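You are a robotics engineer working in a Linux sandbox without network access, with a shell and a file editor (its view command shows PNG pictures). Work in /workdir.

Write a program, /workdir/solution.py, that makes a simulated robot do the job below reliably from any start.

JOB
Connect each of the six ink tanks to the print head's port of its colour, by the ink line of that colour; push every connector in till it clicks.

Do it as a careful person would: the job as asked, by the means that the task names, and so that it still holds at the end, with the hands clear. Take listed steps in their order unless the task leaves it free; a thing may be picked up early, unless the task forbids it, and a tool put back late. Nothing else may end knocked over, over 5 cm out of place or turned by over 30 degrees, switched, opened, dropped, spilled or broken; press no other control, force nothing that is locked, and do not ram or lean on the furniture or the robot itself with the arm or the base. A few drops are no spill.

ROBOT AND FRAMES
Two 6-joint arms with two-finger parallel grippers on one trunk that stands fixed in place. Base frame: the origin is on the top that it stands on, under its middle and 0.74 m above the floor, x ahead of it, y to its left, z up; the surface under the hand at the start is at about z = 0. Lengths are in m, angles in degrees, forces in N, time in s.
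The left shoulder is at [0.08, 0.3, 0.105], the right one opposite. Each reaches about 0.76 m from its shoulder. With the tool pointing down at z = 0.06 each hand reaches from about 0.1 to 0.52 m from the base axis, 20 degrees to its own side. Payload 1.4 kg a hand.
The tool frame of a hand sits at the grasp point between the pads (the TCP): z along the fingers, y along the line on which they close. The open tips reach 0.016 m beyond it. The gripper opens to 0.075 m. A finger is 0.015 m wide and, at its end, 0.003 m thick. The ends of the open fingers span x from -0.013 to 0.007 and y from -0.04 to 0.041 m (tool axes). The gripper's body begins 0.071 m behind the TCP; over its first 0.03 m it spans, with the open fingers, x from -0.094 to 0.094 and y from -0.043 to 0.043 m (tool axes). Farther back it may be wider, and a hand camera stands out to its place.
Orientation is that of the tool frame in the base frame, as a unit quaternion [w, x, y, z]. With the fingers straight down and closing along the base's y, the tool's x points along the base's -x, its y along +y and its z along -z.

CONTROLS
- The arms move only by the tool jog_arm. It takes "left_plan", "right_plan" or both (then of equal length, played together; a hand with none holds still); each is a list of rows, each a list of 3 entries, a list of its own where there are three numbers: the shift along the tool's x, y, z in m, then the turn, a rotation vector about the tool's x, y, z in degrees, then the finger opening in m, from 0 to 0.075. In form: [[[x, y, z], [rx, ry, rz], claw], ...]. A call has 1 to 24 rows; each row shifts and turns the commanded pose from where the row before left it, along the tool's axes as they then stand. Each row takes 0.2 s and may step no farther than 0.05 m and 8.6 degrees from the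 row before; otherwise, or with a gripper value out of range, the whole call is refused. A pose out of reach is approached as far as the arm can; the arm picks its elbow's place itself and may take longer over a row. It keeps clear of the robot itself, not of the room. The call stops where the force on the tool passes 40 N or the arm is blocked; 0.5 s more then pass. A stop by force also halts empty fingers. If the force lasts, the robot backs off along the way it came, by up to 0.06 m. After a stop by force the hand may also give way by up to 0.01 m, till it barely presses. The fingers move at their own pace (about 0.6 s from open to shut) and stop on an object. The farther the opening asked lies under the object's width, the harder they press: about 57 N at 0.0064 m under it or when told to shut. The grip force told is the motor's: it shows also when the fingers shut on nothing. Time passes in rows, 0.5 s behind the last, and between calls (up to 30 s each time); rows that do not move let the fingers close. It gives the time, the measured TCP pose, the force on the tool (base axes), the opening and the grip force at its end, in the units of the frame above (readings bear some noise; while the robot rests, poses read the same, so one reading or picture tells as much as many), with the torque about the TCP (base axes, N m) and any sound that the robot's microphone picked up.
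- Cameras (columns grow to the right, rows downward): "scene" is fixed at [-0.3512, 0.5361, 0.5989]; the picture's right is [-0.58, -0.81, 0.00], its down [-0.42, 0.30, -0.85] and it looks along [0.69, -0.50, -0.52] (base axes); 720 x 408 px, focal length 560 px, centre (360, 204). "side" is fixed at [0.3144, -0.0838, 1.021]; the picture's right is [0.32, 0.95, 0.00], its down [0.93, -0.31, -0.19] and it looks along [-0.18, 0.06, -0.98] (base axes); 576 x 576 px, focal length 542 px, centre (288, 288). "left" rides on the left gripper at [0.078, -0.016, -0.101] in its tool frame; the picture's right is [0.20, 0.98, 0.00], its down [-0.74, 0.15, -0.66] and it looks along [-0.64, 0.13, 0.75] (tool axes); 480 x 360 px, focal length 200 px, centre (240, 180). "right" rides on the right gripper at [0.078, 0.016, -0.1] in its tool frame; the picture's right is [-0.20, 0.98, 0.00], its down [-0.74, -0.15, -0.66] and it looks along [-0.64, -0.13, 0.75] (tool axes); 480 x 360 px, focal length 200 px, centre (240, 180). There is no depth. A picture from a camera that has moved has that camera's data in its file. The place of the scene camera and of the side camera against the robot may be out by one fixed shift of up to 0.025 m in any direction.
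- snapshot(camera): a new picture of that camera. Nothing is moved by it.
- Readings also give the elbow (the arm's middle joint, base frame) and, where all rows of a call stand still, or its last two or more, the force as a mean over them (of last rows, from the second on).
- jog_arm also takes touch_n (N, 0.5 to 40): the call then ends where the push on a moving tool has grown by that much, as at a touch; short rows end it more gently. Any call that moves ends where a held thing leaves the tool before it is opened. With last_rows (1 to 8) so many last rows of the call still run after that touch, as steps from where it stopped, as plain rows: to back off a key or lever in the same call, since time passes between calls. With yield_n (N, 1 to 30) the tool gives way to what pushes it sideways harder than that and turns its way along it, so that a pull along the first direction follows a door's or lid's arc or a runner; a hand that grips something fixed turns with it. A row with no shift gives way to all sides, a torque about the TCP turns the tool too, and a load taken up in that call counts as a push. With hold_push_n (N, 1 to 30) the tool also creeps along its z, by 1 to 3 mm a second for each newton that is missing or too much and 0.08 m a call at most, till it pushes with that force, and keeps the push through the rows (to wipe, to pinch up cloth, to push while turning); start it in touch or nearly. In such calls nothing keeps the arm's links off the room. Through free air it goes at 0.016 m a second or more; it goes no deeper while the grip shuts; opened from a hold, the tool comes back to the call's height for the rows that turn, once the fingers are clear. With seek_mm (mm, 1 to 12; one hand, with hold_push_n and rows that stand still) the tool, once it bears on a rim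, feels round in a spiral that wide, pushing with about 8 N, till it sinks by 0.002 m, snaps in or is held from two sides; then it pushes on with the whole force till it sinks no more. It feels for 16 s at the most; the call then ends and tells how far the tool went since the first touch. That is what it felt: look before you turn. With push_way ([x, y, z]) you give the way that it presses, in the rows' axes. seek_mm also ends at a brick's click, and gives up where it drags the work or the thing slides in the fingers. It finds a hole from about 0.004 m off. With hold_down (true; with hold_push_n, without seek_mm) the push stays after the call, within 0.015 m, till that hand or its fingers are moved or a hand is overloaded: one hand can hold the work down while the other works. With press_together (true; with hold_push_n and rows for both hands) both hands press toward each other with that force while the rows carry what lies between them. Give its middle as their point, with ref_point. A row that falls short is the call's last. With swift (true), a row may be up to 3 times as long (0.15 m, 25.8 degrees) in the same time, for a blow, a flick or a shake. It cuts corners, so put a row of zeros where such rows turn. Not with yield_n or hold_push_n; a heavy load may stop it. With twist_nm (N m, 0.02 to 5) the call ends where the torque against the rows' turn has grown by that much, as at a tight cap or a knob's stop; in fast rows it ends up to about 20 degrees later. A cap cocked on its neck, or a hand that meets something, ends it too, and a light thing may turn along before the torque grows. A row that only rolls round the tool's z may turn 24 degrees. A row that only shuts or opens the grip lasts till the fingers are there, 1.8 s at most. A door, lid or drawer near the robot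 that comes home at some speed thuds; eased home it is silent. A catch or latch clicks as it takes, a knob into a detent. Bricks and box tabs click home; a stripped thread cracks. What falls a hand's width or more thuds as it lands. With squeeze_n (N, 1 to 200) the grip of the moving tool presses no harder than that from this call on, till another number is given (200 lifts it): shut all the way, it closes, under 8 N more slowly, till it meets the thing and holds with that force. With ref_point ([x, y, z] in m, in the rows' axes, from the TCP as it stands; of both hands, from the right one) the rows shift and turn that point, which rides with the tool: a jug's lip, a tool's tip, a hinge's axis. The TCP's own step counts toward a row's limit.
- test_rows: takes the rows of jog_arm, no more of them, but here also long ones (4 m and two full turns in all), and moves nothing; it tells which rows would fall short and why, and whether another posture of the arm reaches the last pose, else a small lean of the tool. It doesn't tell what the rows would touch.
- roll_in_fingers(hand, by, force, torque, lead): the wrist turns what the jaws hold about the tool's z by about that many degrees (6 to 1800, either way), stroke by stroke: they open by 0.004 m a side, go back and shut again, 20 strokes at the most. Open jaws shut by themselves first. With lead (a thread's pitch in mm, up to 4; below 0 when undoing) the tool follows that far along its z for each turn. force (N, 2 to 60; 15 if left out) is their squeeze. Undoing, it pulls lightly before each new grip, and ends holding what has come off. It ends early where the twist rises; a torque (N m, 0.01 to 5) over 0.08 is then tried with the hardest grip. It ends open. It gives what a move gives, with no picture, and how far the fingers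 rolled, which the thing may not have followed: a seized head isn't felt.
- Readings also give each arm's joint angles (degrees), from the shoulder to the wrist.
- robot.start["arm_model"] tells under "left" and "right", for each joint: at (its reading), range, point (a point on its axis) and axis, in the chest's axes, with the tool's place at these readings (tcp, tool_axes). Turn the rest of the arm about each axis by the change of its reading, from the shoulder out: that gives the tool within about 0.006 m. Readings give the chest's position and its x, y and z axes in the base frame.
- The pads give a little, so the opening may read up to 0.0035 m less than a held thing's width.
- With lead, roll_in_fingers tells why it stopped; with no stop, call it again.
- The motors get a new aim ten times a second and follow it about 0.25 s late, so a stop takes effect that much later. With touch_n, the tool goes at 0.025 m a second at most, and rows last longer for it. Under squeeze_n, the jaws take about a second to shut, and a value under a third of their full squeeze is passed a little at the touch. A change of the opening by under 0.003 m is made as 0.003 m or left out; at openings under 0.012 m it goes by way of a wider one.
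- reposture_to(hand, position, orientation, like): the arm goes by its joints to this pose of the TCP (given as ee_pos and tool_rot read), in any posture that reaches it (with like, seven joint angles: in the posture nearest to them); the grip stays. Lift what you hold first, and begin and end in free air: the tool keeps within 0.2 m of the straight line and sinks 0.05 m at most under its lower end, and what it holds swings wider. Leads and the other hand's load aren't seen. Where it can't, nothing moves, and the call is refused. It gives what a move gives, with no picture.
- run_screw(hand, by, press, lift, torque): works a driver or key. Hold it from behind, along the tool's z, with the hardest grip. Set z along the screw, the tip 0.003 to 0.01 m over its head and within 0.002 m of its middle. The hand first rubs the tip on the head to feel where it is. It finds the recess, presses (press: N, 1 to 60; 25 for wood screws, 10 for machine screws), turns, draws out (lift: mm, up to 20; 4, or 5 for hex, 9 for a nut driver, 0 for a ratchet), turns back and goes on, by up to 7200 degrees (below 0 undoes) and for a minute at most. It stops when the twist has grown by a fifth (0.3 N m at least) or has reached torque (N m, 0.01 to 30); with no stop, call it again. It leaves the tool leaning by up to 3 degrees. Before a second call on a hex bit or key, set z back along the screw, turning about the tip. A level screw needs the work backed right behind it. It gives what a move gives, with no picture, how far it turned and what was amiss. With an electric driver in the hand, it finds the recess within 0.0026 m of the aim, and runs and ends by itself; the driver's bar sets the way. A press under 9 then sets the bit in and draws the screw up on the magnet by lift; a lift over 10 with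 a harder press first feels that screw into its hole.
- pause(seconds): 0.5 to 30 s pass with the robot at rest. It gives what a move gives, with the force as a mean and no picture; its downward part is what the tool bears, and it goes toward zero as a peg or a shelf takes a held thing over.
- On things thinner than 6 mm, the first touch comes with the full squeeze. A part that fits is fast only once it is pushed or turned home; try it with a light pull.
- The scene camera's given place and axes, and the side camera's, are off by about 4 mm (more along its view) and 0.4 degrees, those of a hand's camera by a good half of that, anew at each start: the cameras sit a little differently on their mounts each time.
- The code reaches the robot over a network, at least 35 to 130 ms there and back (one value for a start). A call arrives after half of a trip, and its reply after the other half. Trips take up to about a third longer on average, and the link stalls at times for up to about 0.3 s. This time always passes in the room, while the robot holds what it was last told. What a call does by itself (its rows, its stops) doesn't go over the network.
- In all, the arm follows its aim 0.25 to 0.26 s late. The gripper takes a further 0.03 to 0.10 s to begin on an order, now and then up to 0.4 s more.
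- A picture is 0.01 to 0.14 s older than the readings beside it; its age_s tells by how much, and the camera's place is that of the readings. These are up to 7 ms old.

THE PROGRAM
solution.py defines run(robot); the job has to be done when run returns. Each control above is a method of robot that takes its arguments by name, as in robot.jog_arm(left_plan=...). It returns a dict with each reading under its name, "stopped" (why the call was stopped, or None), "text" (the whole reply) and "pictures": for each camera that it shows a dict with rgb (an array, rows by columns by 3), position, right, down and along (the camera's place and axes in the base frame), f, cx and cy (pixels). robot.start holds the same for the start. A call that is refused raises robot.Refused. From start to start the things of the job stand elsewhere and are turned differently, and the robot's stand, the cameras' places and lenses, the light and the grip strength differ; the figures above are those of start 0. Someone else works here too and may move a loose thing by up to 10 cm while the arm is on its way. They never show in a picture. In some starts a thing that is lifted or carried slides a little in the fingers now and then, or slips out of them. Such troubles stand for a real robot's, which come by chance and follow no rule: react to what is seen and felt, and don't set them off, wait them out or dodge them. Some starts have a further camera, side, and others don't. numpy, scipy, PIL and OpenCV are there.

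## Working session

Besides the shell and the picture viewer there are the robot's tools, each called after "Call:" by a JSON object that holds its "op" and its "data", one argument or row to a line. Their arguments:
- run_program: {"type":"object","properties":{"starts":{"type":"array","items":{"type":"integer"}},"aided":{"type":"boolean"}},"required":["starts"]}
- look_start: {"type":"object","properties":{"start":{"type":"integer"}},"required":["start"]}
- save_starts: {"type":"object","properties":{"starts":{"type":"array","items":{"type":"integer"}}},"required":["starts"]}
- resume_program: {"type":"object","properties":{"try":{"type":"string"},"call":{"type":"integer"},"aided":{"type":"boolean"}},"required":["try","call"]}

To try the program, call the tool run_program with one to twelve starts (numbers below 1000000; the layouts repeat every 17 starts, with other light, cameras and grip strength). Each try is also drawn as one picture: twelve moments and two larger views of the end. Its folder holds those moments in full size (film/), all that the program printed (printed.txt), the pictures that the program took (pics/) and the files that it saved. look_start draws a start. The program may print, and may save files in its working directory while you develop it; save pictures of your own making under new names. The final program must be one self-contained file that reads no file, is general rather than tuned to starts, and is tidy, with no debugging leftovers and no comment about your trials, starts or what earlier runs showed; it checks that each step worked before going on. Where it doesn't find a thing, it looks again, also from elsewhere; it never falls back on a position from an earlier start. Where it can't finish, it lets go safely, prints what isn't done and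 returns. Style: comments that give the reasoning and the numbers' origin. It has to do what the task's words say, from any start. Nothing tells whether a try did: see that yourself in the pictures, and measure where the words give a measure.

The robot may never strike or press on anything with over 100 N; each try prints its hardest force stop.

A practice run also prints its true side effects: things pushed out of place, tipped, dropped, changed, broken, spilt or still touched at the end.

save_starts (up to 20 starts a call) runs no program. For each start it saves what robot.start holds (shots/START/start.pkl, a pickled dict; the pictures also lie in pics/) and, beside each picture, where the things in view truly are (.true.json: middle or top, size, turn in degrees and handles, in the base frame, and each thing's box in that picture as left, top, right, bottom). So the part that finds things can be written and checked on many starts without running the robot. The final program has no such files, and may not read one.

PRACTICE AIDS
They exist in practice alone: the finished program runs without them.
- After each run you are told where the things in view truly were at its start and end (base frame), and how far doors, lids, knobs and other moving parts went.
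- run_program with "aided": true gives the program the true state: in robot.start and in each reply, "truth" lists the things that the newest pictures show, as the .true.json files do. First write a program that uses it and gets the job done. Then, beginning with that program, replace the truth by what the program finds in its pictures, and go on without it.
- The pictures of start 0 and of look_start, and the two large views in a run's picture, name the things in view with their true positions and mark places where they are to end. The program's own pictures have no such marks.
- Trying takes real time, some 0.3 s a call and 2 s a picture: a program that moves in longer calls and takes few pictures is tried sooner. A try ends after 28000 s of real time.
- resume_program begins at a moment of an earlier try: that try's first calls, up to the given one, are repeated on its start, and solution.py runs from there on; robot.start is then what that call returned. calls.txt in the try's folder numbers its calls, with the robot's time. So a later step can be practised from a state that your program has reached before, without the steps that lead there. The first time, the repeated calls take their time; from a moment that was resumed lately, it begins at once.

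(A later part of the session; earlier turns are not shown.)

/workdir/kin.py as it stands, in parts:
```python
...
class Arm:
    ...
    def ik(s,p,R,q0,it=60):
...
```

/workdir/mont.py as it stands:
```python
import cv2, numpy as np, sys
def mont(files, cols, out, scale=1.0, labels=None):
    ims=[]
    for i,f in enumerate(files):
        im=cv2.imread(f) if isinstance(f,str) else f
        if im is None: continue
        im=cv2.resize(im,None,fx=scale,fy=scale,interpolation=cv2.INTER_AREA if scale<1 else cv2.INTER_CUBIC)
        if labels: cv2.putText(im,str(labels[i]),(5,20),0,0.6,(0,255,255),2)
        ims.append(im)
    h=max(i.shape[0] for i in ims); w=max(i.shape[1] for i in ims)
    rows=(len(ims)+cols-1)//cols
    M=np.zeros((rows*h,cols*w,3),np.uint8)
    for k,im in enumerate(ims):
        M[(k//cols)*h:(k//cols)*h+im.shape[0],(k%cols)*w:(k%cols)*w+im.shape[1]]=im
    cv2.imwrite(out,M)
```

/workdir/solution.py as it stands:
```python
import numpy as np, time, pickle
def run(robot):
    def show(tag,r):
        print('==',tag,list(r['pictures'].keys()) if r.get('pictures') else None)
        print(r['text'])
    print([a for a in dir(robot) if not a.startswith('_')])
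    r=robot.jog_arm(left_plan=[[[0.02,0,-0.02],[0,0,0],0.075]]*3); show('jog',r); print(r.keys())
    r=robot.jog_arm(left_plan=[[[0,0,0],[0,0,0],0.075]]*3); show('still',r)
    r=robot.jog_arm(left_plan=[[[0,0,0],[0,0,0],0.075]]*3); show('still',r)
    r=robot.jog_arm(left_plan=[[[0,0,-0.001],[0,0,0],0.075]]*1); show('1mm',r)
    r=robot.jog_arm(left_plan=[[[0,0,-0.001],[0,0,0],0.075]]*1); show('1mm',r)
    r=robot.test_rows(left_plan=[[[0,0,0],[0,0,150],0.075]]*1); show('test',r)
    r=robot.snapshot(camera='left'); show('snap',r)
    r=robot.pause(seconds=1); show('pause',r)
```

Call:
{"op": "run_program", "data": {
  "starts": [0]
}}

```text
start 0: the program ran to its end; ended at 7 s after 8 calls; force stops 0; side effects: none; picture: runs/002_start0/film.png
truly, at the start (base frame, m): yellow ink line middle [0.166, -0.05, 0.003]; yellow connector middle [0.118, 0.198, 0.008], turned 11.0 degrees; yellow connector middle [0.215, -0.299, 0.008], turned 11.0 degrees; green ink line middle [0.22, 0.143, 0.003]; green connector middle [0.213, 0.395, 0.008], turned 2.0 degrees; green connector middle [0.227, -0.11, 0.008], turned 2.0 degrees; cyan ink line middle [0.28, -0.091, 0.003]; cyan connector middle [0.308, 0.157, 0.008], turned -17.0 degrees; cyan connector middle [0.29, -0.344, 0.008], turned 4.0 degrees; orange ink line middle [0.253, 0.029, 0.003]; orange connector middle [0.261, 0.282, 0.008], turned -1.0 degrees; orange connector middle [0.245, -0.223, 0.008], turned -2.0 degrees; black ink line middle [0.325, -0.034, 0.003]; black connector middle [0.319, 0.219, 0.008], turned 2.0 degrees; black connector middle [0.332, -0.287, 0.008], turned 1.0 degrees; magenta ink line middle [0.346, 0.053, 0.003]
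truly, at the end (base frame, m): yellow ink line middle [0.166, -0.05, 0.003]; yellow connector middle [0.118, 0.198, 0.008], turned 11.0 degrees; yellow connector middle [0.215, -0.299, 0.008], turned 11.0 degrees; green ink line middle [0.22, 0.143, 0.003]; green connector middle [0.213, 0.395, 0.008], turned 2.0 degrees; green connector middle [0.227, -0.11, 0.008], turned 2.0 degrees; cyan ink line middle [0.28, -0.091, 0.003]; cyan connector middle [0.308, 0.157, 0.008], turned -17.0 degrees; cyan connector middle [0.29, -0.344, 0.008], turned 4.0 degrees; orange ink line middle [0.253, 0.029, 0.003]; orange connector middle [0.261, 0.282, 0.008], turned -1.0 degrees; orange connector middle [0.245, -0.223, 0.008], turned -2.0 degrees; black ink line middle [0.325, -0.034, 0.003]; black connector middle [0.319, 0.219, 0.008], turned 2.0 degrees; black connector middle [0.332, -0.287, 0.008], turned 1.0 degrees; magenta ink line middle [0.346, 0.053, 0.003]
left_wrist_torque: [0.02, -0.03, 0.02]
left_width: 0.075
left_finger_force: 0.1
left_joint angles: [0.3, -6.3, 0.0, 98.5, 87.6, 89.6, 0.6]
left_elbow: [0.0511, 0.3, 0.3671]
right_ee_pos: [0.3997, -0.2972, 0.1309]
right_tool_rot: [0.004, 0.001, 1.0, 0.003]
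right_ft_force: [0.3, -0.1, -0.5]
right_wrist_torque: [0.03, 0.04, -0.03]
right_width: 0.075
right_finger_force: 0.0
right_joint angles: [0.3, 24.8, 0.0, 72.8, 81.9, 89.7, 0.4]
right_elbow: [0.191, -0.299, 0.3451]
left joints allow a turn about the tool's z of: [50.0, -50.0]
chest position: [-0.0001, -0.0003, 0.1051]
chest axes: [[1.0, 0.0, 0.0], [0.0, 1.0, 0.0], [0.0, 0.0, 1.0]]
== 1mm None
time_s: 5.0
left_ee_pos: [0.2551, 0.2975, 0.1777]
left_tool_rot: [0.002, -0.004, 1.0, -0.003]
left_ft_force: [0.3, -0.3, -2.5]
left_wrist_torque: [0.0, -0.04, 0.06]
left_width: 0.075
left_finger_force: 0.1
left_joint angles: [0.2, -6.3, 0.0, 98.4, 87.7, 89.6, 0.6]
left_elbow: [0.0511, 0.3, 0.3671]
right_ee_pos: [0.3997, -0.2972, 0.1309]
right_tool_rot: [0.004, 0.001, 1.0, 0.003]
right_ft_force: [-0.9, 0.2, -0.2]
right_wrist_torque: [0.03, -0.02, 0.03]
right_width: 0.075
right_finger_force: 0.0
right_joint angles: [0.3, 24.8, 0.0, 72.8, 81.9, 89.7, 0.4]
right_elbow: [0.191, -0.299, 0.3451]
left joints allow a turn about the tool's z of: [50.0, -50.0]
chest position: [-0.0001, -0.0003, 0.1051]
chest axes: [[1.0, 0.0, 0.0], [0.0, 1.0, 0.0], [0.0, 0.0, 1.0]]
== test None
left hand would fall short: row 1 (row 1: joint 4 at its end (1 is at the shoulder); short by 0.003 m and 71.0 degrees; no clear posture reaches the last pose from here; it does with the tool turned by [15.0, -26.0, 0.0] degrees about the base axes)
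== snap ['left']
taken
== pause None
time_s: 6.7
left_ee_pos: [0.2551, 0.2975, 0.1778]
left_tool_rot: [0.002, -0.004, 1.0, -0.003]
left_ft_force: [-0.9, -0.4, -1.1]
left_mean force: [-0.11, -0.58, -1.44]
left_wrist_torque: [-0.01, -0.04, 0.03]
left_width: 0.075
left_finger_force: 0.2
left_joint angles: [0.2, -6.3, 0.0, 98.4, 87.7, 89.6, 0.6]
left_elbow: [0.0511, 0.3, 0.3671]
right_ee_pos: [0.3997, -0.2972, 0.1309]
right_tool_rot: [0.004, 0.001, 1.0, 0.003]
right_ft_force: [0.1, -1.5, 0.4]
right_mean force: [0.06, -0.1, -0.04]
right_wrist_torque: [-0.02, -0.02, -0.04]
right_width: 0.075
right_finger_force: 0.1
right_joint angles: [0.3, 24.8, 0.0, 72.8, 81.9, 89.7, 0.4]
right_elbow: [0.191, -0.299, 0.3451]
chest position: [-0.0001, -0.0003, 0.1051]
chest axes: [[1.0, 0.0, 0.0], [0.0, 1.0, 0.0], [0.0, 0.0, 1.0]]
```

```bash
cd /workdir; ls -R runs/002_start0 | head -40; cat runs/002_start0/calls.txt; grep -E "==|left_ee|left_tool|time_s|^\[|dict_keys|left_ft" runs/002_start0/printed.txt
```

```text
runs/002_start0:
calls.txt
film
film.png
pics
printed.txt
solution.py

runs/002_start0/film:
00_0s.png
01_0s.png
02_0s.png
03_5s.png
04_5s.png
05_5s.png
06_5s.png
07_5s.png
08_5s.png
09_7s.png
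10_7s.png
11_7s.png

runs/002_start0/pics:
000_left.json
000_left.png
000_right.json
000_right.png
000_scene.json
000_scene.png
000_side.json
000_side.png
008_left.json
008_left.png
1 1.2 s jog_arm
2 2.4 s jog_arm
3 3.5 s jog_arm
4 4.3 s jog_arm
5 5.0 s jog_arm
6 5.1 s test_rows
7 5.2 s snapshot
8 6.7 s pause
['Refused', 'start']
== jog None
time_s: 1.2
left_ee_pos: [0.2552, 0.2972, 0.1774]
left_tool_rot: [0.002, -0.003, 1.0, -0.004]
left_ft_force: [1.7, -0.4, 0.3]
dict_keys(['stopped', 'text', 'time_s', 'left_ee_pos', 'left_tool_rot', 'left_ft_force', 'left_wrist_torque', 'left_width', 'left_finger_force', 'left_joint angles', 'left_elbow', 'left hand out of reach, approached as far as the arm can', 'right_ee_pos', 'right_tool_rot', 'right_ft_force', 'right_wrist_torque', 'right_width', 'right_finger_force', 'right_joint angles', 'right_elbow', "left joints allow a turn about the tool's z of", 'chest position', 'chest axes', 'pictures'])
== still None
time_s: 2.4
left_ee_pos: [0.2552, 0.2972, 0.1774]
left_tool_rot: [0.002, -0.003, 1.0, -0.004]
left_ft_force: [0.7, -0.5, 0.1]
== still None
time_s: 3.5
left_ee_pos: [0.2552, 0.2972, 0.1774]
left_tool_rot: [0.002, -0.003, 1.0, -0.004]
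left_ft_force: [0.4, -0.1, -0.8]
== 1mm None
time_s: 4.3
left_ee_pos: [0.2552, 0.2972, 0.1774]
left_tool_rot: [0.002, -0.003, 1.0, -0.004]
left_ft_force: [2.3, -0.8, 0.0]
== 1mm None
time_s: 5.0
left_ee_pos: [0.2551, 0.2975, 0.1777]
left_tool_rot: [0.002, -0.004, 1.0, -0.003]
left_ft_force: [0.3, -0.3, -2.5]
== test None
== snap ['left']
== pause None
time_s: 6.7
left_ee_pos: [0.2551, 0.2975, 0.1778]
left_tool_rot: [0.002, -0.004, 1.0, -0.003]
left_ft_force: [-0.9, -0.4, -1.1]
```

```bash
cd /workdir; cat > devlib.py <<'E'
import numpy as np, time, pickle, math
from scipy.spatial.transform import Rotation as Rot
np.set_printoptions(precision=4,suppress=True,linewidth=200)
def toolR(yaw,tilt,roll=0):
    return (Rot.from_euler('z',yaw,degrees=True)*Rot.from_euler('x',roll,degrees=True)*Rot.from_euler('y',-tilt,degrees=True)).as_matrix()@np.diag([-1.,1,-1])
def q2R(q): return Rot.from_quat([q[1],q[2],q[3],q[0]]).as_matrix()
def R2q(R):
    x,y,z,w=Rot.from_matrix(R).as_quat(); return [float(w),float(x),float(y),float(z)]
class Bot:
    def __init__(s,robot):
        s.rb=robot; s.r=dict(robot.start); s.w={'left':s.r['left_width'],'right':s.r['right_width']}; s.log=[]
    def pose(s,h): return np.array(s.r[h+'_ee_pos']),q2R(s.r[h+'_tool_rot'])
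    def upd(s,r):
        s.r=r; return r
    def rows(s,h,p,R,w,step=0.04,ang=7):
        p0,R0=s.pose(h); rv=Rot.from_matrix(R0.T@R).as_rotvec(); d=np.array(p)-p0
        n=max(1,int(math.ceil(max(np.linalg.norm(d)/step,np.degrees(np.linalg.norm(rv))/ang))))
        out=[]
        for k in range(n):
            Rk=R0@Rot.from_rotvec(rv*k/n).as_matrix()
            out.append([[float(v) for v in Rk.T@d/n],[float(v) for v in np.degrees(rv/n)],float(w)])
        return out
    def move(s,h,p,R,w=None,step=0.04,ang=7,**kw):
        if w is not None: s.w[h]=w
        rows=s.rows(h,p,R,s.w[h],step,ang)
        while rows:
            r=s.upd(s.rb.jog_arm(**{h+'_plan':rows[:24]},**kw)); rows=rows[24:]
            if r['stopped']: break
        return r
    def grip(s,h,w,**kw):
        s.w[h]=w; return s.upd(s.rb.jog_arm(**{h+'_plan':[[[0,0,0],[0,0,0],w]]},**kw))
    def repo(s,h,p,R,**kw):
        return s.upd(s.rb.reposture_to(hand=h,position=[float(v) for v in p],orientation=R2q(R),**kw))
    def snap(s,c,tag=''):
        pic=s.rb.snapshot(camera=c)['pictures'][c]
        s.log.append((tag,c,pic,{k:v for k,v in s.r.items() if k!='pictures'})); return pic
    def show(s,h,tag=''):
        p,R=s.pose(h); r=s.r
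        ex={k:v for k,v in r.items() if not k.startswith(('left_','right_','chest','text','pictures','stopped','time_s','truth')) and 'joints allow' not in k}
        print(tag,'t',r['time_s'],'p',p,'tilt %.1f yaw %.1f'%(np.degrees(np.arctan2(-R[2,0],R[2,2]*-1)),np.degrees(np.arctan2(-R[0,1],R[1,1]))),'F',r[h+'_ft_force'],'w',r[h+'_width'],'q',r[h+'_joint angles'],r['stopped'],ex)
    def save(s): pickle.dump(s.log,open('log.pkl','wb'))
E
cat > e1.py <<'E'
def run(robot):
    b=Bot(robot)
    b.move('left',[0.25,0.25,0.12],toolR(0,30)); b.show('left','a')
    b.move('left',[0.30,0.18,0.08],toolR(0,35)); b.show('left','a'); b.snap('left')
    b.move('right',[0.30,-0.30,0.16],toolR(0,20)); b.show('right','a')
    b.move('right',[0.30,-0.16,0.08],toolR(0,35)); b.show('right','a'); b.snap('right')
    b.move('left',[0.35,0.18,0.05],toolR(0,45),w=0.015); b.show('left','a'); b.snap('left')
    b.snap('scene'); b.snap('side')
    for h,y in (('left',0.18),('right',-0.14)):
      for tilt in (25,35,45,55):
        b.move(h,[0.33,y,0.04],toolR(0,tilt),w=0.015); b.move(h,[0.33,y,0.04],toolR(0,tilt)); b.show(h,'pre')
        b.move(h,[0.47,y,0.04],toolR(0,tilt),step=0.01,touch_n=5); b.show(h,'touch %d'%tilt)
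        b.snap(h); b.snap('scene')
        b.move(h,[0.33,y,0.05],toolR(0,tilt))
    for tilt in (30,45,55,65):
        b.move('right',[0.33,-0.42,0.08],toolR(0,tilt)); b.show('right','pre')
        b.move('right',[0.33,-0.42,-0.02],toolR(0,tilt),step=0.01,touch_n=5); b.show('right','down %d'%tilt)
        b.move('right',[0.33,-0.42,0.08],toolR(0,tilt))
    b.save()
E
cat devlib.py e1.py > solution.py
```

```text
(no output)
```

Call:
{"op": "run_program", "data": {
  "starts": [5]
}}

```text
start 5: the program ran to its end; ended at 94 s after 70 calls; force stops 0; side effects: none; picture: runs/003_start5/film.png
truly, at the start (base frame, m): yellow ink line middle [0.168, 0.081, 0.003]; yellow connector middle [0.148, 0.333, 0.008], turned 5.0 degrees; yellow connector middle [0.188, -0.172, 0.008], turned 5.0 degrees; green ink line middle [0.213, -0.033, 0.003]; green connector middle [0.211, 0.22, 0.008], turned 0.0 degrees; green connector middle [0.214, -0.286, 0.008], turned 0.0 degrees; cyan ink line middle [0.264, -0.074, 0.003]; cyan connector middle [0.267, 0.179, 0.008], turned -1.0 degrees; cyan connector middle [0.261, -0.327, 0.008], turned -1.0 degrees; orange ink line middle [0.305, 0.046, 0.003]; orange connector middle [0.332, 0.297, 0.008], turned -6.0 degrees; orange connector middle [0.279, -0.206, 0.008], turned -6.0 degrees; black ink line middle [0.324, -0.053, 0.003]; black connector middle [0.335, 0.2, 0.008], turned -3.0 degrees; black connector middle [0.313, -0.306, 0.008], turned -3.0 degrees; magenta ink line middle [0.371, -0.042, 0.003]
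truly, at the end (base frame, m): yellow ink line middle [0.168, 0.081, 0.003]; yellow connector middle [0.188, -0.172, 0.008], turned 5.0 degrees; green ink line middle [0.213, -0.033, 0.003]; green connector middle [0.211, 0.22, 0.008], turned 0.0 degrees; green connector middle [0.214, -0.286, 0.008], turned 0.0 degrees; cyan ink line middle [0.264, -0.074, 0.003]; cyan connector middle [0.267, 0.179, 0.008], turned -1.0 degrees; cyan connector middle [0.261, -0.327, 0.008], turned -1.0 degrees; orange ink line middle [0.305, 0.046, 0.003]; orange connector middle [0.332, 0.297, 0.008], turned -6.0 degrees; orange connector middle [0.279, -0.206, 0.008], turned -6.0 degrees; black ink line middle [0.324, -0.053, 0.003]; black connector middle [0.335, 0.2, 0.008], turned -3.0 degrees; black connector middle [0.313, -0.306, 0.008], turned -3.0 degrees; magenta ink line middle [0.371, -0.042, 0.003]; magenta connector middle [0.372, 0.211, 0.008], turned 0.0 degrees
6 -0.1407  0.0417] tilt 45.0 yaw -0.1 F [2.1, 2.5, 0.2] w 0.0146 q [30.0, 7.0, 0.0, 125.3, 6.9, 111.2, 22.0] stopped in row 12 (right hand): the force on the tool changed by as much as was asked; the commanded pose now lies on the row's line, as far along as the tool got {}
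pre t 64.2 p [ 0.3285 -0.1399  0.0389] tilt 54.8 yaw -0.1 F [-0.9, -2.2, 0.5] w 0.0146 q [45.5, -12.4, 0.0, 149.8, -2.1, 125.8, 30.3] None {}
touch 55 t 69.2 p [ 0.4266 -0.1416  0.0407] tilt 55.1 yaw 0.1 F [2.5, 2.4, -0.3] w 0.0146 q [32.1, 4.5, 0.0, 135.5, -10.5, 116.1, 19.1] stopped in row 12 (right hand): the force on the tool changed by as much as was asked; the commanded pose now lies on the row's line, as far along as the tool got {}
pre t 73.0 p [ 0.3264 -0.4216  0.0816] tilt 30.1 yaw -0.5 F [-2.7, 2.2, -1.5] w 0.0146 q [-28.4, -10.8, 0.0, 126.2, 37.2, 76.8, -24.9] None {}
down 30 t 76.7 p [ 0.3274 -0.4196  0.0147] tilt 29.7 yaw -0.1 F [-1.8, 1.4, 1.9] w 0.0146 q [-28.5, -4.4, 0.0, 136.9, 21.1, 75.9, -24.9] stopped in row 9 (right hand): the force on the tool changed by as much as was asked; the commanded pose now lies on the row's line, as far along as the tool got {}
pre t 78.9 p [ 0.3296 -0.4209  0.0824] tilt 44.5 yaw -0.2 F [1.8, -2.5, 1.0] w 0.0146 q [-32.9, -20.3, 0.0, 138.7, 21.9, 68.1, -24.8] None {}
down 45 t 82.7 p [ 0.3294 -0.4187  0.0122] tilt 45.0 yaw -0.1 F [-7.9, 2.4, 11.0] w 0.0146 q [-33.4, -11.9, 0.0, 151.0, 1.2, 66.7, -24.5] stopped in row 9 (right hand): the force on the tool changed by as much as was asked; the commanded pose now lies on the row's line, as far along as the tool got {}
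pre t 84.7 p [ 0.329  -0.4217  0.0811] tilt 54.4 yaw -0.1 F [1.6, -0.4, 1.7] w 0.0146 q [-37.1, -25.7, 0.0, 147.9, 9.5, 61.0, -24.0] None {}
down 55 t 88.3 p [ 0.3301 -0.4205  0.0188] tilt 54.7 yaw -0.5 F [0.4, -2.7, 2.7] w 0.0146 q [-36.6, -15.8, 0.0, 158.8, -11.7, 61.5, -23.2] stopped in row 8 (right hand): the force on the tool changed by as much as was asked; the commanded pose now lies on the row's line, as far along as the tool got {}
pre t 90.3 p [ 0.3299 -0.4211  0.0809] tilt 64.6 yaw 0.0 F [2.3, -2.3, 0.6] w 0.0146 q [-41.3, -28.9, 0.0, 157.1, -5.8, 53.2, -20.6] None {}
down 65 t 92.8 p [ 0.3291 -0.423   0.0431] tilt 64.5 yaw -1.0 F [-5.4, 0.8, 15.3] w 0.0146 q [-41.6, -21.1, 0.0, 163.5, -20.1, 53.7, -19.5] stopped in row 5 (right hand): the force on the tool changed by as much as was asked; the commanded pose now lies on the row's line, as far along as the tool got {}
```

```bash
cd /workdir; cut -c1-170 runs/003_start5/printed.txt | head -24; ls runs/003_start5 runs/003_start5/pics | grep -v json | tr '\n' ' '; python3 -c "
from mont import *
import glob
f=sorted(glob.glob('runs/003_start5/pics/*.png'))
h=[x for x in f if ('left' in x or 'right' in x) and '000' not in x[-14:]]
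mont(h[:6]+h[7:],3,'viz/a.png',1,[x[-14:] for x in h[:6]+h[7:]])
"
```

```text
a t 1.6 p [0.25   0.2499 0.1194] tilt 29.5 yaw -0.2 F [2.3, 0.3, 2.1] w 0.075 q [18.7, -34.8, 0.0, 132.0, 54.7, 98.9, 16.3] None {}
a t 2.8 p [0.3005 0.1812 0.0817] tilt 35.2 yaw -0.3 F [1.1, 0.3, 1.8] w 0.075 q [33.5, -19.6, 0.0, 134.1, 35.2, 108.7, 27.9] None {}
a t 4.1 p [ 0.3014 -0.3001  0.1603] tilt 19.7 yaw -0.1 F [1.5, 0.4, 2.3] w 0.075 q [-0.2, -14.7, 0.0, 109.1, 65.9, 89.7, -0.1] None {}
a t 5.7 p [ 0.2984 -0.1605  0.0807] tilt 34.9 yaw 0.3 F [-0.9, -0.7, 1.0] w 0.075 q [38.0, -16.6, 0.0, 132.0, 35.8, 110.7, 32.2] None {}
a t 7.3 p [0.3505 0.1786 0.0494] tilt 44.9 yaw 0.3 F [-1.0, -0.7, 2.5] w 0.0154 q [30.6, -12.8, 0.0, 141.9, 10.4, 111.1, 23.3] None {}
pre t 9.7 p [0.3305 0.1804 0.0404] tilt 25.1 yaw 0.1 F [0.7, -1.5, -0.7] w 0.0154 q [26.5, -3.6, 0.0, 128.4, 32.4, 100.9, 24.4] None {}
touch 25 t 13.2 p [0.3889 0.1813 0.0394] tilt 24.3 yaw 0.2 F [2.7, -0.2, 0.0] w 0.0154 q [21.5, 8.3, 0.0, 116.0, 32.8, 98.7, 20.1] stopped in row 8 (left hand): the force
pre t 16.2 p [0.3299 0.1796 0.0391] tilt 35.0 yaw -0.1 F [-1.7, 2.6, -1.1] w 0.0154 q [29.7, -10.3, 0.0, 137.7, 21.3, 106.5, 25.0] None {}
touch 35 t 20.2 p [0.4051 0.1805 0.0393] tilt 34.6 yaw 0.2 F [2.1, -0.8, 0.9] w 0.0154 q [22.7, 4.7, 0.0, 123.5, 19.4, 102.8, 19.1] stopped in row 9 (left hand): the forc
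pre t 23.6 p [0.3287 0.1804 0.0391] tilt 44.8 yaw -0.1 F [-1.5, 2.8, -0.1] w 0.0154 q [33.2, -16.3, 0.0, 146.7, 9.9, 112.7, 24.8] None {}
touch 45 t 28.5 p [0.4222 0.1815 0.0412] tilt 44.9 yaw 0.3 F [-0.9, 0.6, 0.5] w 0.0154 q [23.4, 2.4, 0.0, 130.8, 4.4, 106.5, 17.1] stopped in row 12 (left hand): the forc
pre t 31.7 p [0.3296 0.1811 0.0393] tilt 55.2 yaw 0.2 F [-0.2, 0.3, 0.0] w 0.0154 q [37.1, -20.2, 0.0, 156.0, -4.7, 119.9, 23.3] None {}
touch 55 t 36.5 p [0.4214 0.1808 0.0394] tilt 54.4 yaw -0.3 F [1.4, -1.4, 0.1] w 0.0154 q [25.5, -0.2, 0.0, 140.8, -12.2, 110.6, 14.7] stopped in row 11 (left hand): the 
pre t 40.3 p [ 0.3297 -0.14    0.0397] tilt 25.0 yaw 0.4 F [-1.2, -0.3, -0.6] w 0.0146 q [33.7, 1.4, 0.0, 123.5, 34.0, 103.4, 30.9] None {}
touch 25 t 44.8 p [ 0.4162 -0.1395  0.0401] tilt 24.6 yaw 0.2 F [2.5, 1.4, -0.1] w 0.0146 q [26.1, 16.8, 0.0, 105.4, 35.4, 100.3, 23.8] stopped in row 11 (right hand): th
pre t 48.0 p [ 0.3304 -0.1407  0.0392] tilt 35.4 yaw -0.3 F [-0.1, 0.3, 0.4] w 0.0146 q [37.2, -5.0, 0.0, 132.9, 22.7, 110.5, 32.1] None {}
touch 35 t 52.8 p [ 0.4234 -0.141   0.0397] tilt 34.7 yaw 0.3 F [3.1, 1.2, 0.2] w 0.0146 q [27.5, 11.6, 0.0, 115.2, 21.6, 105.1, 22.8] stopped in row 11 (right hand): the
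pre t 56.0 p [ 0.3295 -0.1412  0.0406] tilt 44.9 yaw -0.3 F [-1.2, -3.1, -0.3] w 0.0146 q [41.1, -9.7, 0.0, 140.9, 12.1, 118.0, 31.8] None {}
touch 45 t 60.9 p [ 0.4256 -0.1407  0.0417] tilt 45.0 yaw -0.1 F [2.1, 2.5, 0.2] w 0.0146 q [30.0, 7.0, 0.0, 125.3, 6.9, 111.2, 22.0] stopped in row 12 (right hand): the 
pre t 64.2 p [ 0.3285 -0.1399  0.0389] tilt 54.8 yaw -0.1 F [-0.9, -2.2, 0.5] w 0.0146 q [45.5, -12.4, 0.0, 149.8, -2.1, 125.8, 30.3] None {}
touch 55 t 69.2 p [ 0.4266 -0.1416  0.0407] tilt 55.1 yaw 0.1 F [2.5, 2.4, -0.3] w 0.0146 q [32.1, 4.5, 0.0, 135.5, -10.5, 116.1, 19.1] stopped in row 12 (right hand): th
pre t 73.0 p [ 0.3264 -0.4216  0.0816] tilt 30.1 yaw -0.5 F [-2.7, 2.2, -1.5] w 0.0146 q [-28.4, -10.8, 0.0, 126.2, 37.2, 76.8, -24.9] None {}
down 30 t 76.7 p [ 0.3274 -0.4196  0.0147] tilt 29.7 yaw -0.1 F [-1.8, 1.4, 1.9] w 0.0146 q [-28.5, -4.4, 0.0, 136.9, 21.1, 75.9, -24.9] stopped in row 9 (right hand): th
pre t 78.9 p [ 0.3296 -0.4209  0.0824] tilt 44.5 yaw -0.2 F [1.8, -2.5, 1.0] w 0.0146 q [-32.9, -20.3, 0.0, 138.7, 21.9, 68.1, -24.8] None {}
runs/003_start5: calls.txt film film.png log.pkl pics printed.txt solution.py  runs/003_start5/pics: 000_left.png 000_right.png 000_scene.png 000_side.png 003_left.png 007_right.png 009_left.png 010_scene.png 011_side.png 016_left.png 017_scene.png 023_left.png 024_scene.png 030_left.png 031_scene.png 037_left.png 038_scene.png 044_right.png 045_scene.png 051_right.png 052_scene.png 058_right.png 059_scene.png 065_right.png 066_scene.png 
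```

View /workdir/viz/a.png

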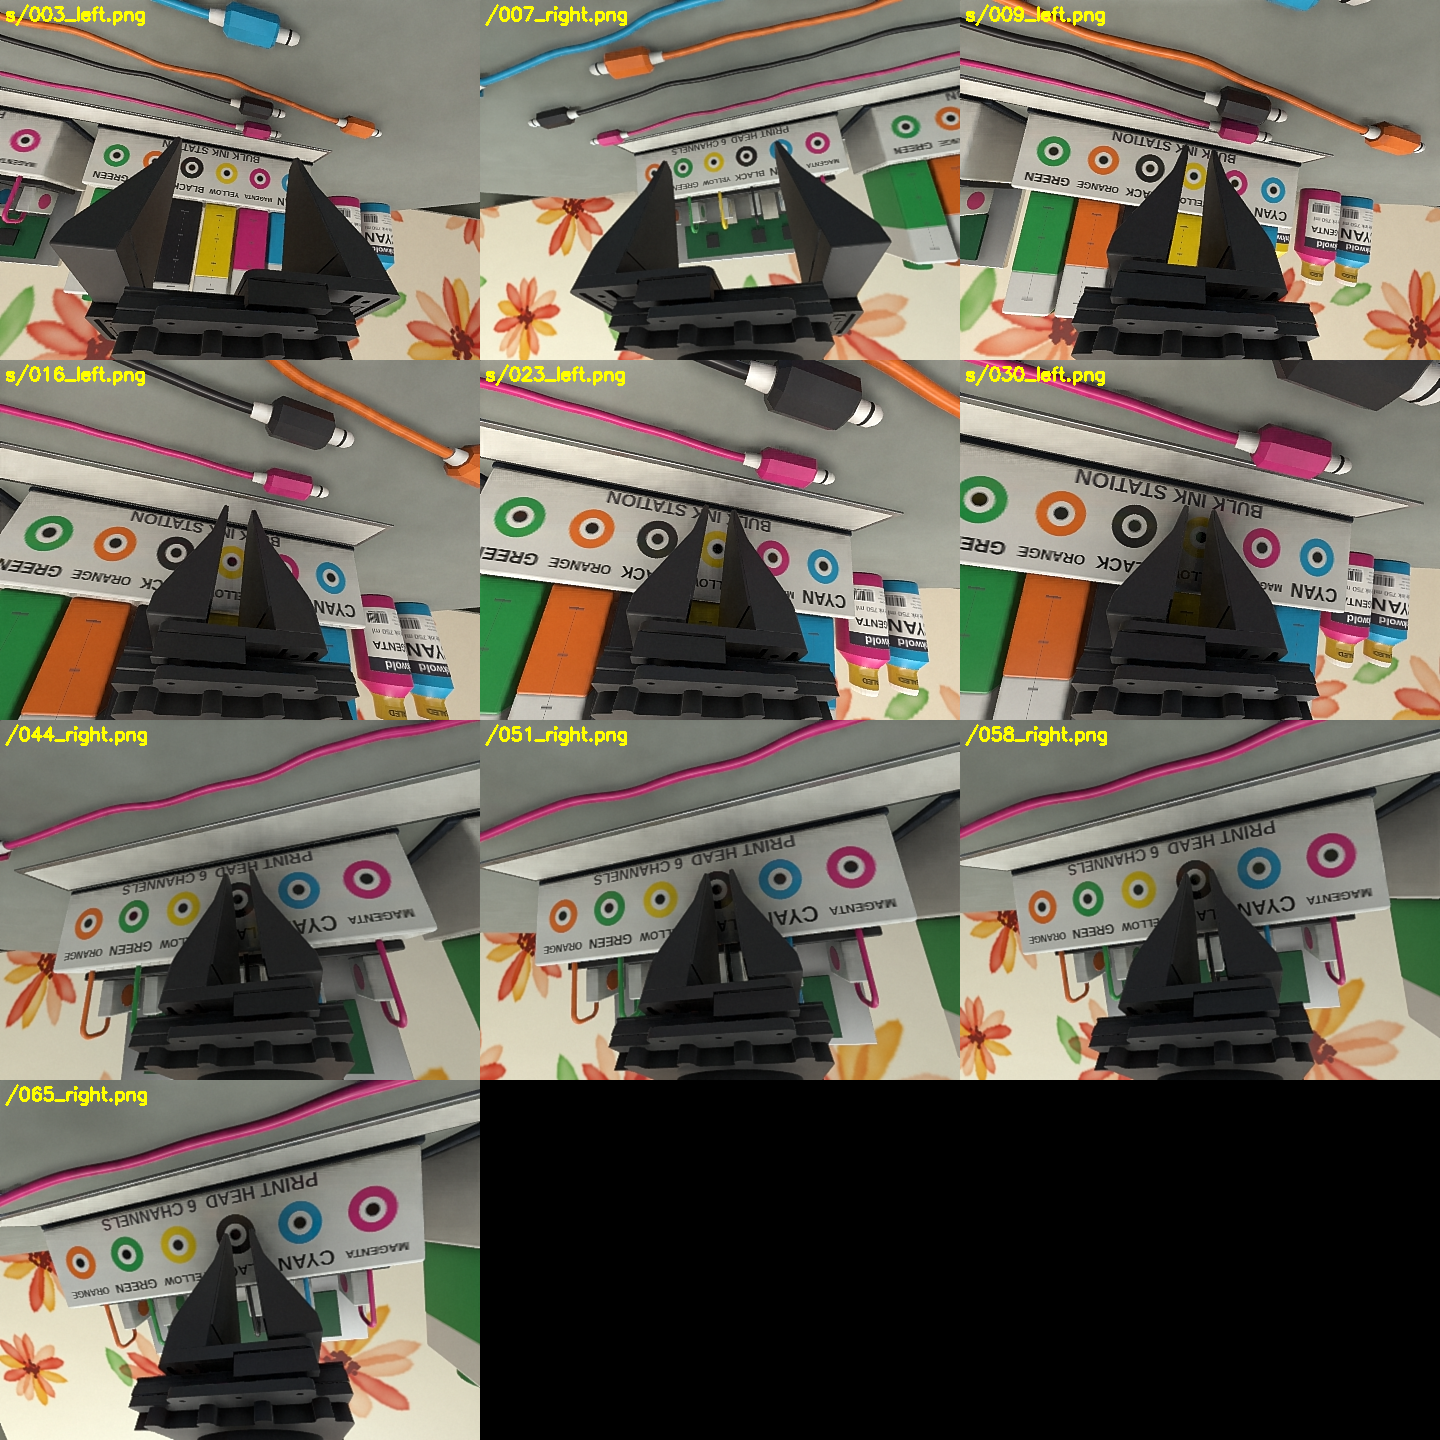

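```bash
cd /workdir; python3 -c "
from mont import *
a=cv2.imread('runs/003_start5/pics/030_left.png')[110:210,0:200]
b=cv2.imread('runs/003_start5/pics/023_left.png')[0:100,220:420]
c=cv2.imread('runs/003_start5/pics/003_left.png')[0:100,160:360]
d=cv2.imread('runs/003_start5/pics/065_right.png')[90:190,210:410]
mont([a,b,c,d],2,'viz/z.png',4)
"
```

```text
(no output)
```

View /workdir/viz/z.png

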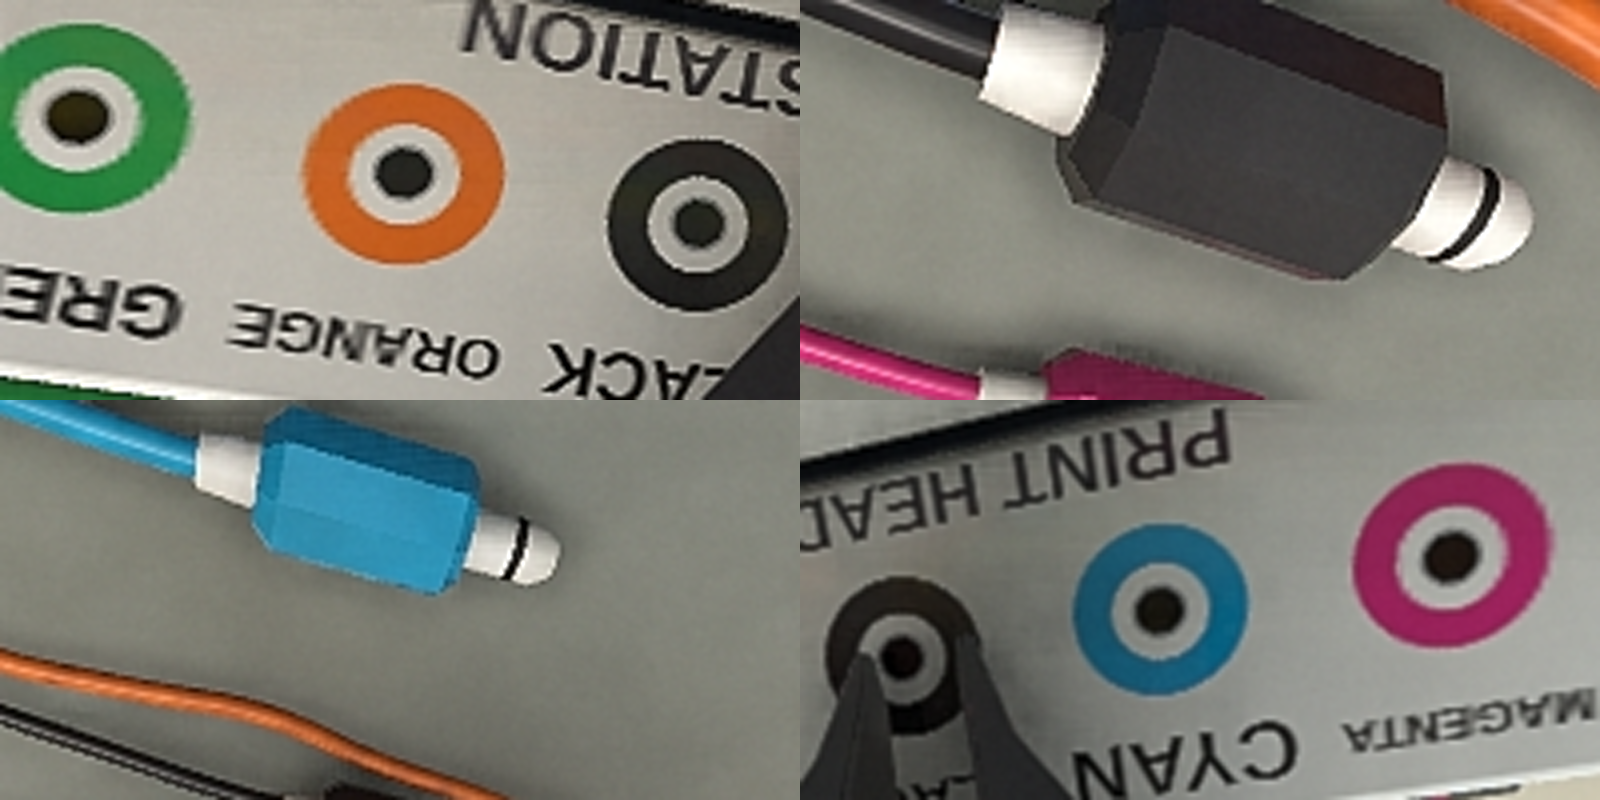

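```bash
cd /workdir
cat > e2.py <<'E'
from kin import Arm
E
sed -n '3,200p' kin.py | grep -v "^def toolR" | head -32 > /tmp/k.py; tail -3 /tmp/k.py
cat > e2.py <<'E'
def run(robot):
    b=Bot(robot); rng=np.random.default_rng(1)
    A={h:Arm(robot.start['arm_model'][h],np.array(robot.start['chest position'])) for h in ('left','right')}
    for h,sg in (('left',1),('right',-1)):
        b.move(h,[0.27,sg*0.3,0.15],toolR(0,15))
    for h,sg in (('left',1),('right',-1)):
        n=0
        while n<26:
            yaw=rng.uniform(-70,70); tilt=rng.uniform(0,50); roll=rng.uniform(-20,20)*(n%2)
            p=np.array([rng.uniform(0.2,0.31),sg*rng.uniform(0.0,0.42),rng.uniform(0.07,0.2)])
            R=toolR(yaw,tilt,roll)
            cam=p+R@np.array([0.078,0,-0.1]); d=np.array([0.44,sg*0.13,0.036])-cam; d/=np.linalg.norm(d)
            if d@(R@np.array([-0.5,0,0.85]))<0.8 or cam[2]<0.07: continue
            q,e=A[h].ik(p,R,A[h].at)
            if e>1e-3 or np.min(np.minimum(q-A[h].rng[:,0],A[h].rng[:,1]-q)[A[h].J])<6: continue
            try: b.repo(h,p,R)
            except robot.Refused as ex:
                print('refused',ex); continue
            b.show(h,str(n)); b.snap(h,'cal'); n+=1
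        b.repo(h,[0.25,sg*0.42,0.17],toolR(0,15))
    b.save()
E
cat devlib.py /tmp/k.py e2.py > solution.py; python3 -c "import solution"
```

```text
        return q,np.linalg.norm(e)
    R0=np.diag([-1.,1,-1])
    return Rot.from_euler('z',yaw,degrees=True).as_matrix()@Rot.from_euler('y',-tilt,degrees=True).as_matrix()@R0
Traceback (most recent call last):
  File "<string>", line 1, in <module>
    import solution
  File "/workdir/solution.py", line 73
    return Rot.from_euler('z',yaw,degrees=True).as_matrix()@Rot.from_euler('y',-tilt,degrees=True).as_matrix()@R0
    ^^^^^^^^^^^^^^^^^^^^^^^^^^^^^^^^^^^^^^^^^^^^^^^^^^^^^^^^^^^^^^^^^^^^^^^^^^^^^^^^^^^^^^^^^^^^^^^^^^^^^^^^^^^^^
SyntaxError: 'return' outside function
```

Call:
{"op": "run_program", "data": {
  "starts": [5,0,12]
}}

```text
start 5: the program crashed; ended at 0 s after 0 calls; force stops 0; side effects: none; picture: runs/004_start5/film.png
truly, at the start (base frame, m): yellow ink line middle [0.168, 0.081, 0.003]; yellow connector middle [0.148, 0.333, 0.008], turned 5.0 degrees; yellow connector middle [0.188, -0.172, 0.008], turned 5.0 degrees; green ink line middle [0.213, -0.033, 0.003]; green connector middle [0.211, 0.22, 0.008], turned 0.0 degrees; green connector middle [0.214, -0.286, 0.008], turned 0.0 degrees; cyan ink line middle [0.264, -0.074, 0.003]; cyan connector middle [0.267, 0.179, 0.008], turned -1.0 degrees; cyan connector middle [0.261, -0.327, 0.008], turned -1.0 degrees; orange ink line middle [0.305, 0.046, 0.003]; orange connector middle [0.332, 0.297, 0.008], turned -6.0 degrees; orange connector middle [0.279, -0.206, 0.008], turned -6.0 degrees; black ink line middle [0.324, -0.053, 0.003]; black connector middle [0.335, 0.2, 0.008], turned -3.0 degrees; black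 connector middle [0.313, -0.306, 0.008], turned -3.0 degrees; magenta ink line middle [0.371, -0.042, 0.003]
truly, at the end (base frame, m): yellow ink line middle [0.168, 0.081, 0.003]; yellow connector middle [0.148, 0.333, 0.008], turned 5.0 degrees; yellow connector middle [0.188, -0.172, 0.008], turned 5.0 degrees; green ink line middle [0.213, -0.033, 0.003]; green connector middle [0.211, 0.22, 0.008], turned 0.0 degrees; green connector middle [0.214, -0.286, 0.008], turned 0.0 degrees; cyan ink line middle [0.264, -0.074, 0.003]; cyan connector middle [0.267, 0.179, 0.008], turned -1.0 degrees; cyan connector middle [0.261, -0.327, 0.008], turned -1.0 degrees; orange ink line middle [0.305, 0.046, 0.003]; orange connector middle [0.332, 0.297, 0.008], turned -6.0 degrees; orange connector middle [0.279, -0.206, 0.008], turned -6.0 degrees; black ink line middle [0.324, -0.053, 0.003]; black connector middle [0.335, 0.2, 0.008], turned -3.0 degrees; black connector middle [0.313, -0.306, 0.008], turned -3.0 degrees; magenta ink line middle [0.371, -0.042, 0.003]
Traceback (most recent call last):
  File "solution.py", line 73
    return Rot.from_euler('z',yaw,degrees=True).as_matrix()@Rot.from_euler('y',-tilt,degrees=True).as_matrix()@R0
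    ^^^^^^^^^^^^^^^^^^^^^^^^^^^^^^^^^^^^^^^^^^^^^^^^^^^^^^^^^^^^^^^^^^^^^^^^^^^^^^^^^^^^^^^^^^^^^^^^^^^^^^^^^^^^^
SyntaxError: 'return' outside function

start 0: the program crashed; ended at 0 s after 0 calls; force stops 0; side effects: none; picture: runs/004_start0/film.png
truly, at the start (base frame, m): yellow ink line middle [0.166, -0.05, 0.003]; yellow connector middle [0.118, 0.198, 0.008], turned 11.0 degrees; yellow connector middle [0.215, -0.299, 0.008], turned 11.0 degrees; green ink line middle [0.22, 0.143, 0.003]; green connector middle [0.213, 0.395, 0.008], turned 2.0 degrees; green connector middle [0.227, -0.11, 0.008], turned 2.0 degrees; cyan ink line middle [0.28, -0.091, 0.003]; cyan connector middle [0.308, 0.157, 0.008], turned -17.0 degrees; cyan connector middle [0.29, -0.344, 0.008], turned 4.0 degrees; orange ink line middle [0.253, 0.029, 0.003]; orange connector middle [0.261, 0.282, 0.008], turned -1.0 degrees; orange connector middle [0.245, -0.223, 0.008], turned -2.0 degrees; black ink line middle [0.325, -0.034, 0.003]; black connector middle [0.319, 0.219, 0.008], turned 2.0 degrees; black connector middle [0.332, -0.287, 0.008], turned 1.0 degrees; magenta ink line middle [0.346, 0.053, 0.003]
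truly, at the end (base frame, m): yellow ink line middle [0.166, -0.05, 0.003]; yellow connector middle [0.118, 0.198, 0.008], turned 11.0 degrees; yellow connector middle [0.215, -0.299, 0.008], turned 11.0 degrees; green ink line middle [0.22, 0.143, 0.003]; green connector middle [0.213, 0.395, 0.008], turned 2.0 degrees; green connector middle [0.227, -0.11, 0.008], turned 2.0 degrees; cyan ink line middle [0.28, -0.091, 0.003]; cyan connector middle [0.308, 0.157, 0.008], turned -17.0 degrees; cyan connector middle [0.29, -0.344, 0.008], turned 4.0 degrees; orange ink line middle [0.253, 0.029, 0.003]; orange connector middle [0.261, 0.282, 0.008], turned -1.0 degrees; orange connector middle [0.245, -0.223, 0.008], turned -2.0 degrees; black ink line middle [0.325, -0.034, 0.003]; black connector middle [0.319, 0.219, 0.008], turned 2.0 degrees; black connector middle [0.332, -0.287, 0.008], turned 1.0 degrees; magenta ink line middle [0.346, 0.053, 0.003]
Traceback (most recent call last):
  File "solution.py", line 73
    return Rot.from_euler('z',yaw,degrees=True).as_matrix()@Rot.from_euler('y',-tilt,degrees=True).as_matrix()@R0
    ^^^^^^^^^^^^^^^^^^^^^^^^^^^^^^^^^^^^^^^^^^^^^^^^^^^^^^^^^^^^^^^^^^^^^^^^^^^^^^^^^^^^^^^^^^^^^^^^^^^^^^^^^^^^^
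SyntaxError: 'return' outside function

start 12: the program crashed; ended at 0 s after 0 calls; force stops 0; side effects: none; picture: runs/004_start12/film.png
truly, at the start (base frame, m): yellow ink line middle [0.151, -0.253, 0.003]; yellow connector middle [0.199, -0.004, 0.008], turned -11.0 degrees; yellow connector middle [0.102, -0.501, 0.008], turned -11.0 degrees; green ink line middle [0.214, -0.112, 0.003]; green connector middle [0.207, 0.141, 0.008], turned 2.0 degrees; green connector middle [0.222, -0.365, 0.008], turned 2.0 degrees; cyan ink line middle [0.297, -0.296, 0.003]; cyan connector middle [0.261, -0.046, 0.008], turned 4.0 degrees; cyan connector middle [0.333, -0.546, 0.008], turned 8.0 degrees; orange ink line middle [0.277, -0.19, 0.004]; orange connector middle [0.271, 0.062, 0.008], turned 5.0 degrees; orange connector middle [0.295, -0.438, 0.008], turned 20.0 degrees; black ink line middle [0.315, -0.279, 0.004]; black connector middle [0.339, -0.028, 0.008], turned -1.0 degrees; black connector middle [0.278, -0.527, 0.008], turned -1.0 degrees; magenta ink line middle [0.356, -0.189, 0.003]
truly, at the end (base frame, m): yellow ink line middle [0.151, -0.253, 0.003]; yellow connector middle [0.199, -0.004, 0.008], turned -11.0 degrees; yellow connector middle [0.102, -0.501, 0.008], turned -11.0 degrees; green ink line middle [0.214, -0.112, 0.003]; green connector middle [0.207, 0.141, 0.008], turned 2.0 degrees; green connector middle [0.222, -0.365, 0.008], turned 2.0 degrees; cyan ink line middle [0.297, -0.296, 0.003]; cyan connector middle [0.261, -0.046, 0.008], turned 4.0 degrees; cyan connector middle [0.333, -0.546, 0.008], turned 8.0 degrees; orange ink line middle [0.277, -0.19, 0.004]; orange connector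 middle [0.271, 0.062, 0.008], turned 5.0 degrees; orange connector middle [0.295, -0.438, 0.008], turned 20.0 degrees; black ink line middle [0.315, -0.279, 0.004]; black connector middle [0.339, -0.028, 0.008], turned -1.0 degrees; black connector middle [0.278, -0.527, 0.008], turned -1.0 degrees; magenta ink line middle [0.356, -0.189, 0.003]
Traceback (most recent call last):
  File "solution.py", line 73
    return Rot.from_euler('z',yaw,degrees=True).as_matrix()@Rot.from_euler('y',-tilt,degrees=True).as_matrix()@R0
    ^^^^^^^^^^^^^^^^^^^^^^^^^^^^^^^^^^^^^^^^^^^^^^^^^^^^^^^^^^^^^^^^^^^^^^^^^^^^^^^^^^^^^^^^^^^^^^^^^^^^^^^^^^^^^
SyntaxError: 'return' outside function
```

```bash
cd /workdir; head -30 /tmp/k.py > k.py; cat devlib.py k.py e2.py > solution.py; python3 -c "import solution; print('ok')"; tail -2 k.py
```

```text
ok
            q=np.clip(q,s.rng[:,0],s.rng[:,1])
        return q,np.linalg.norm(e)
```

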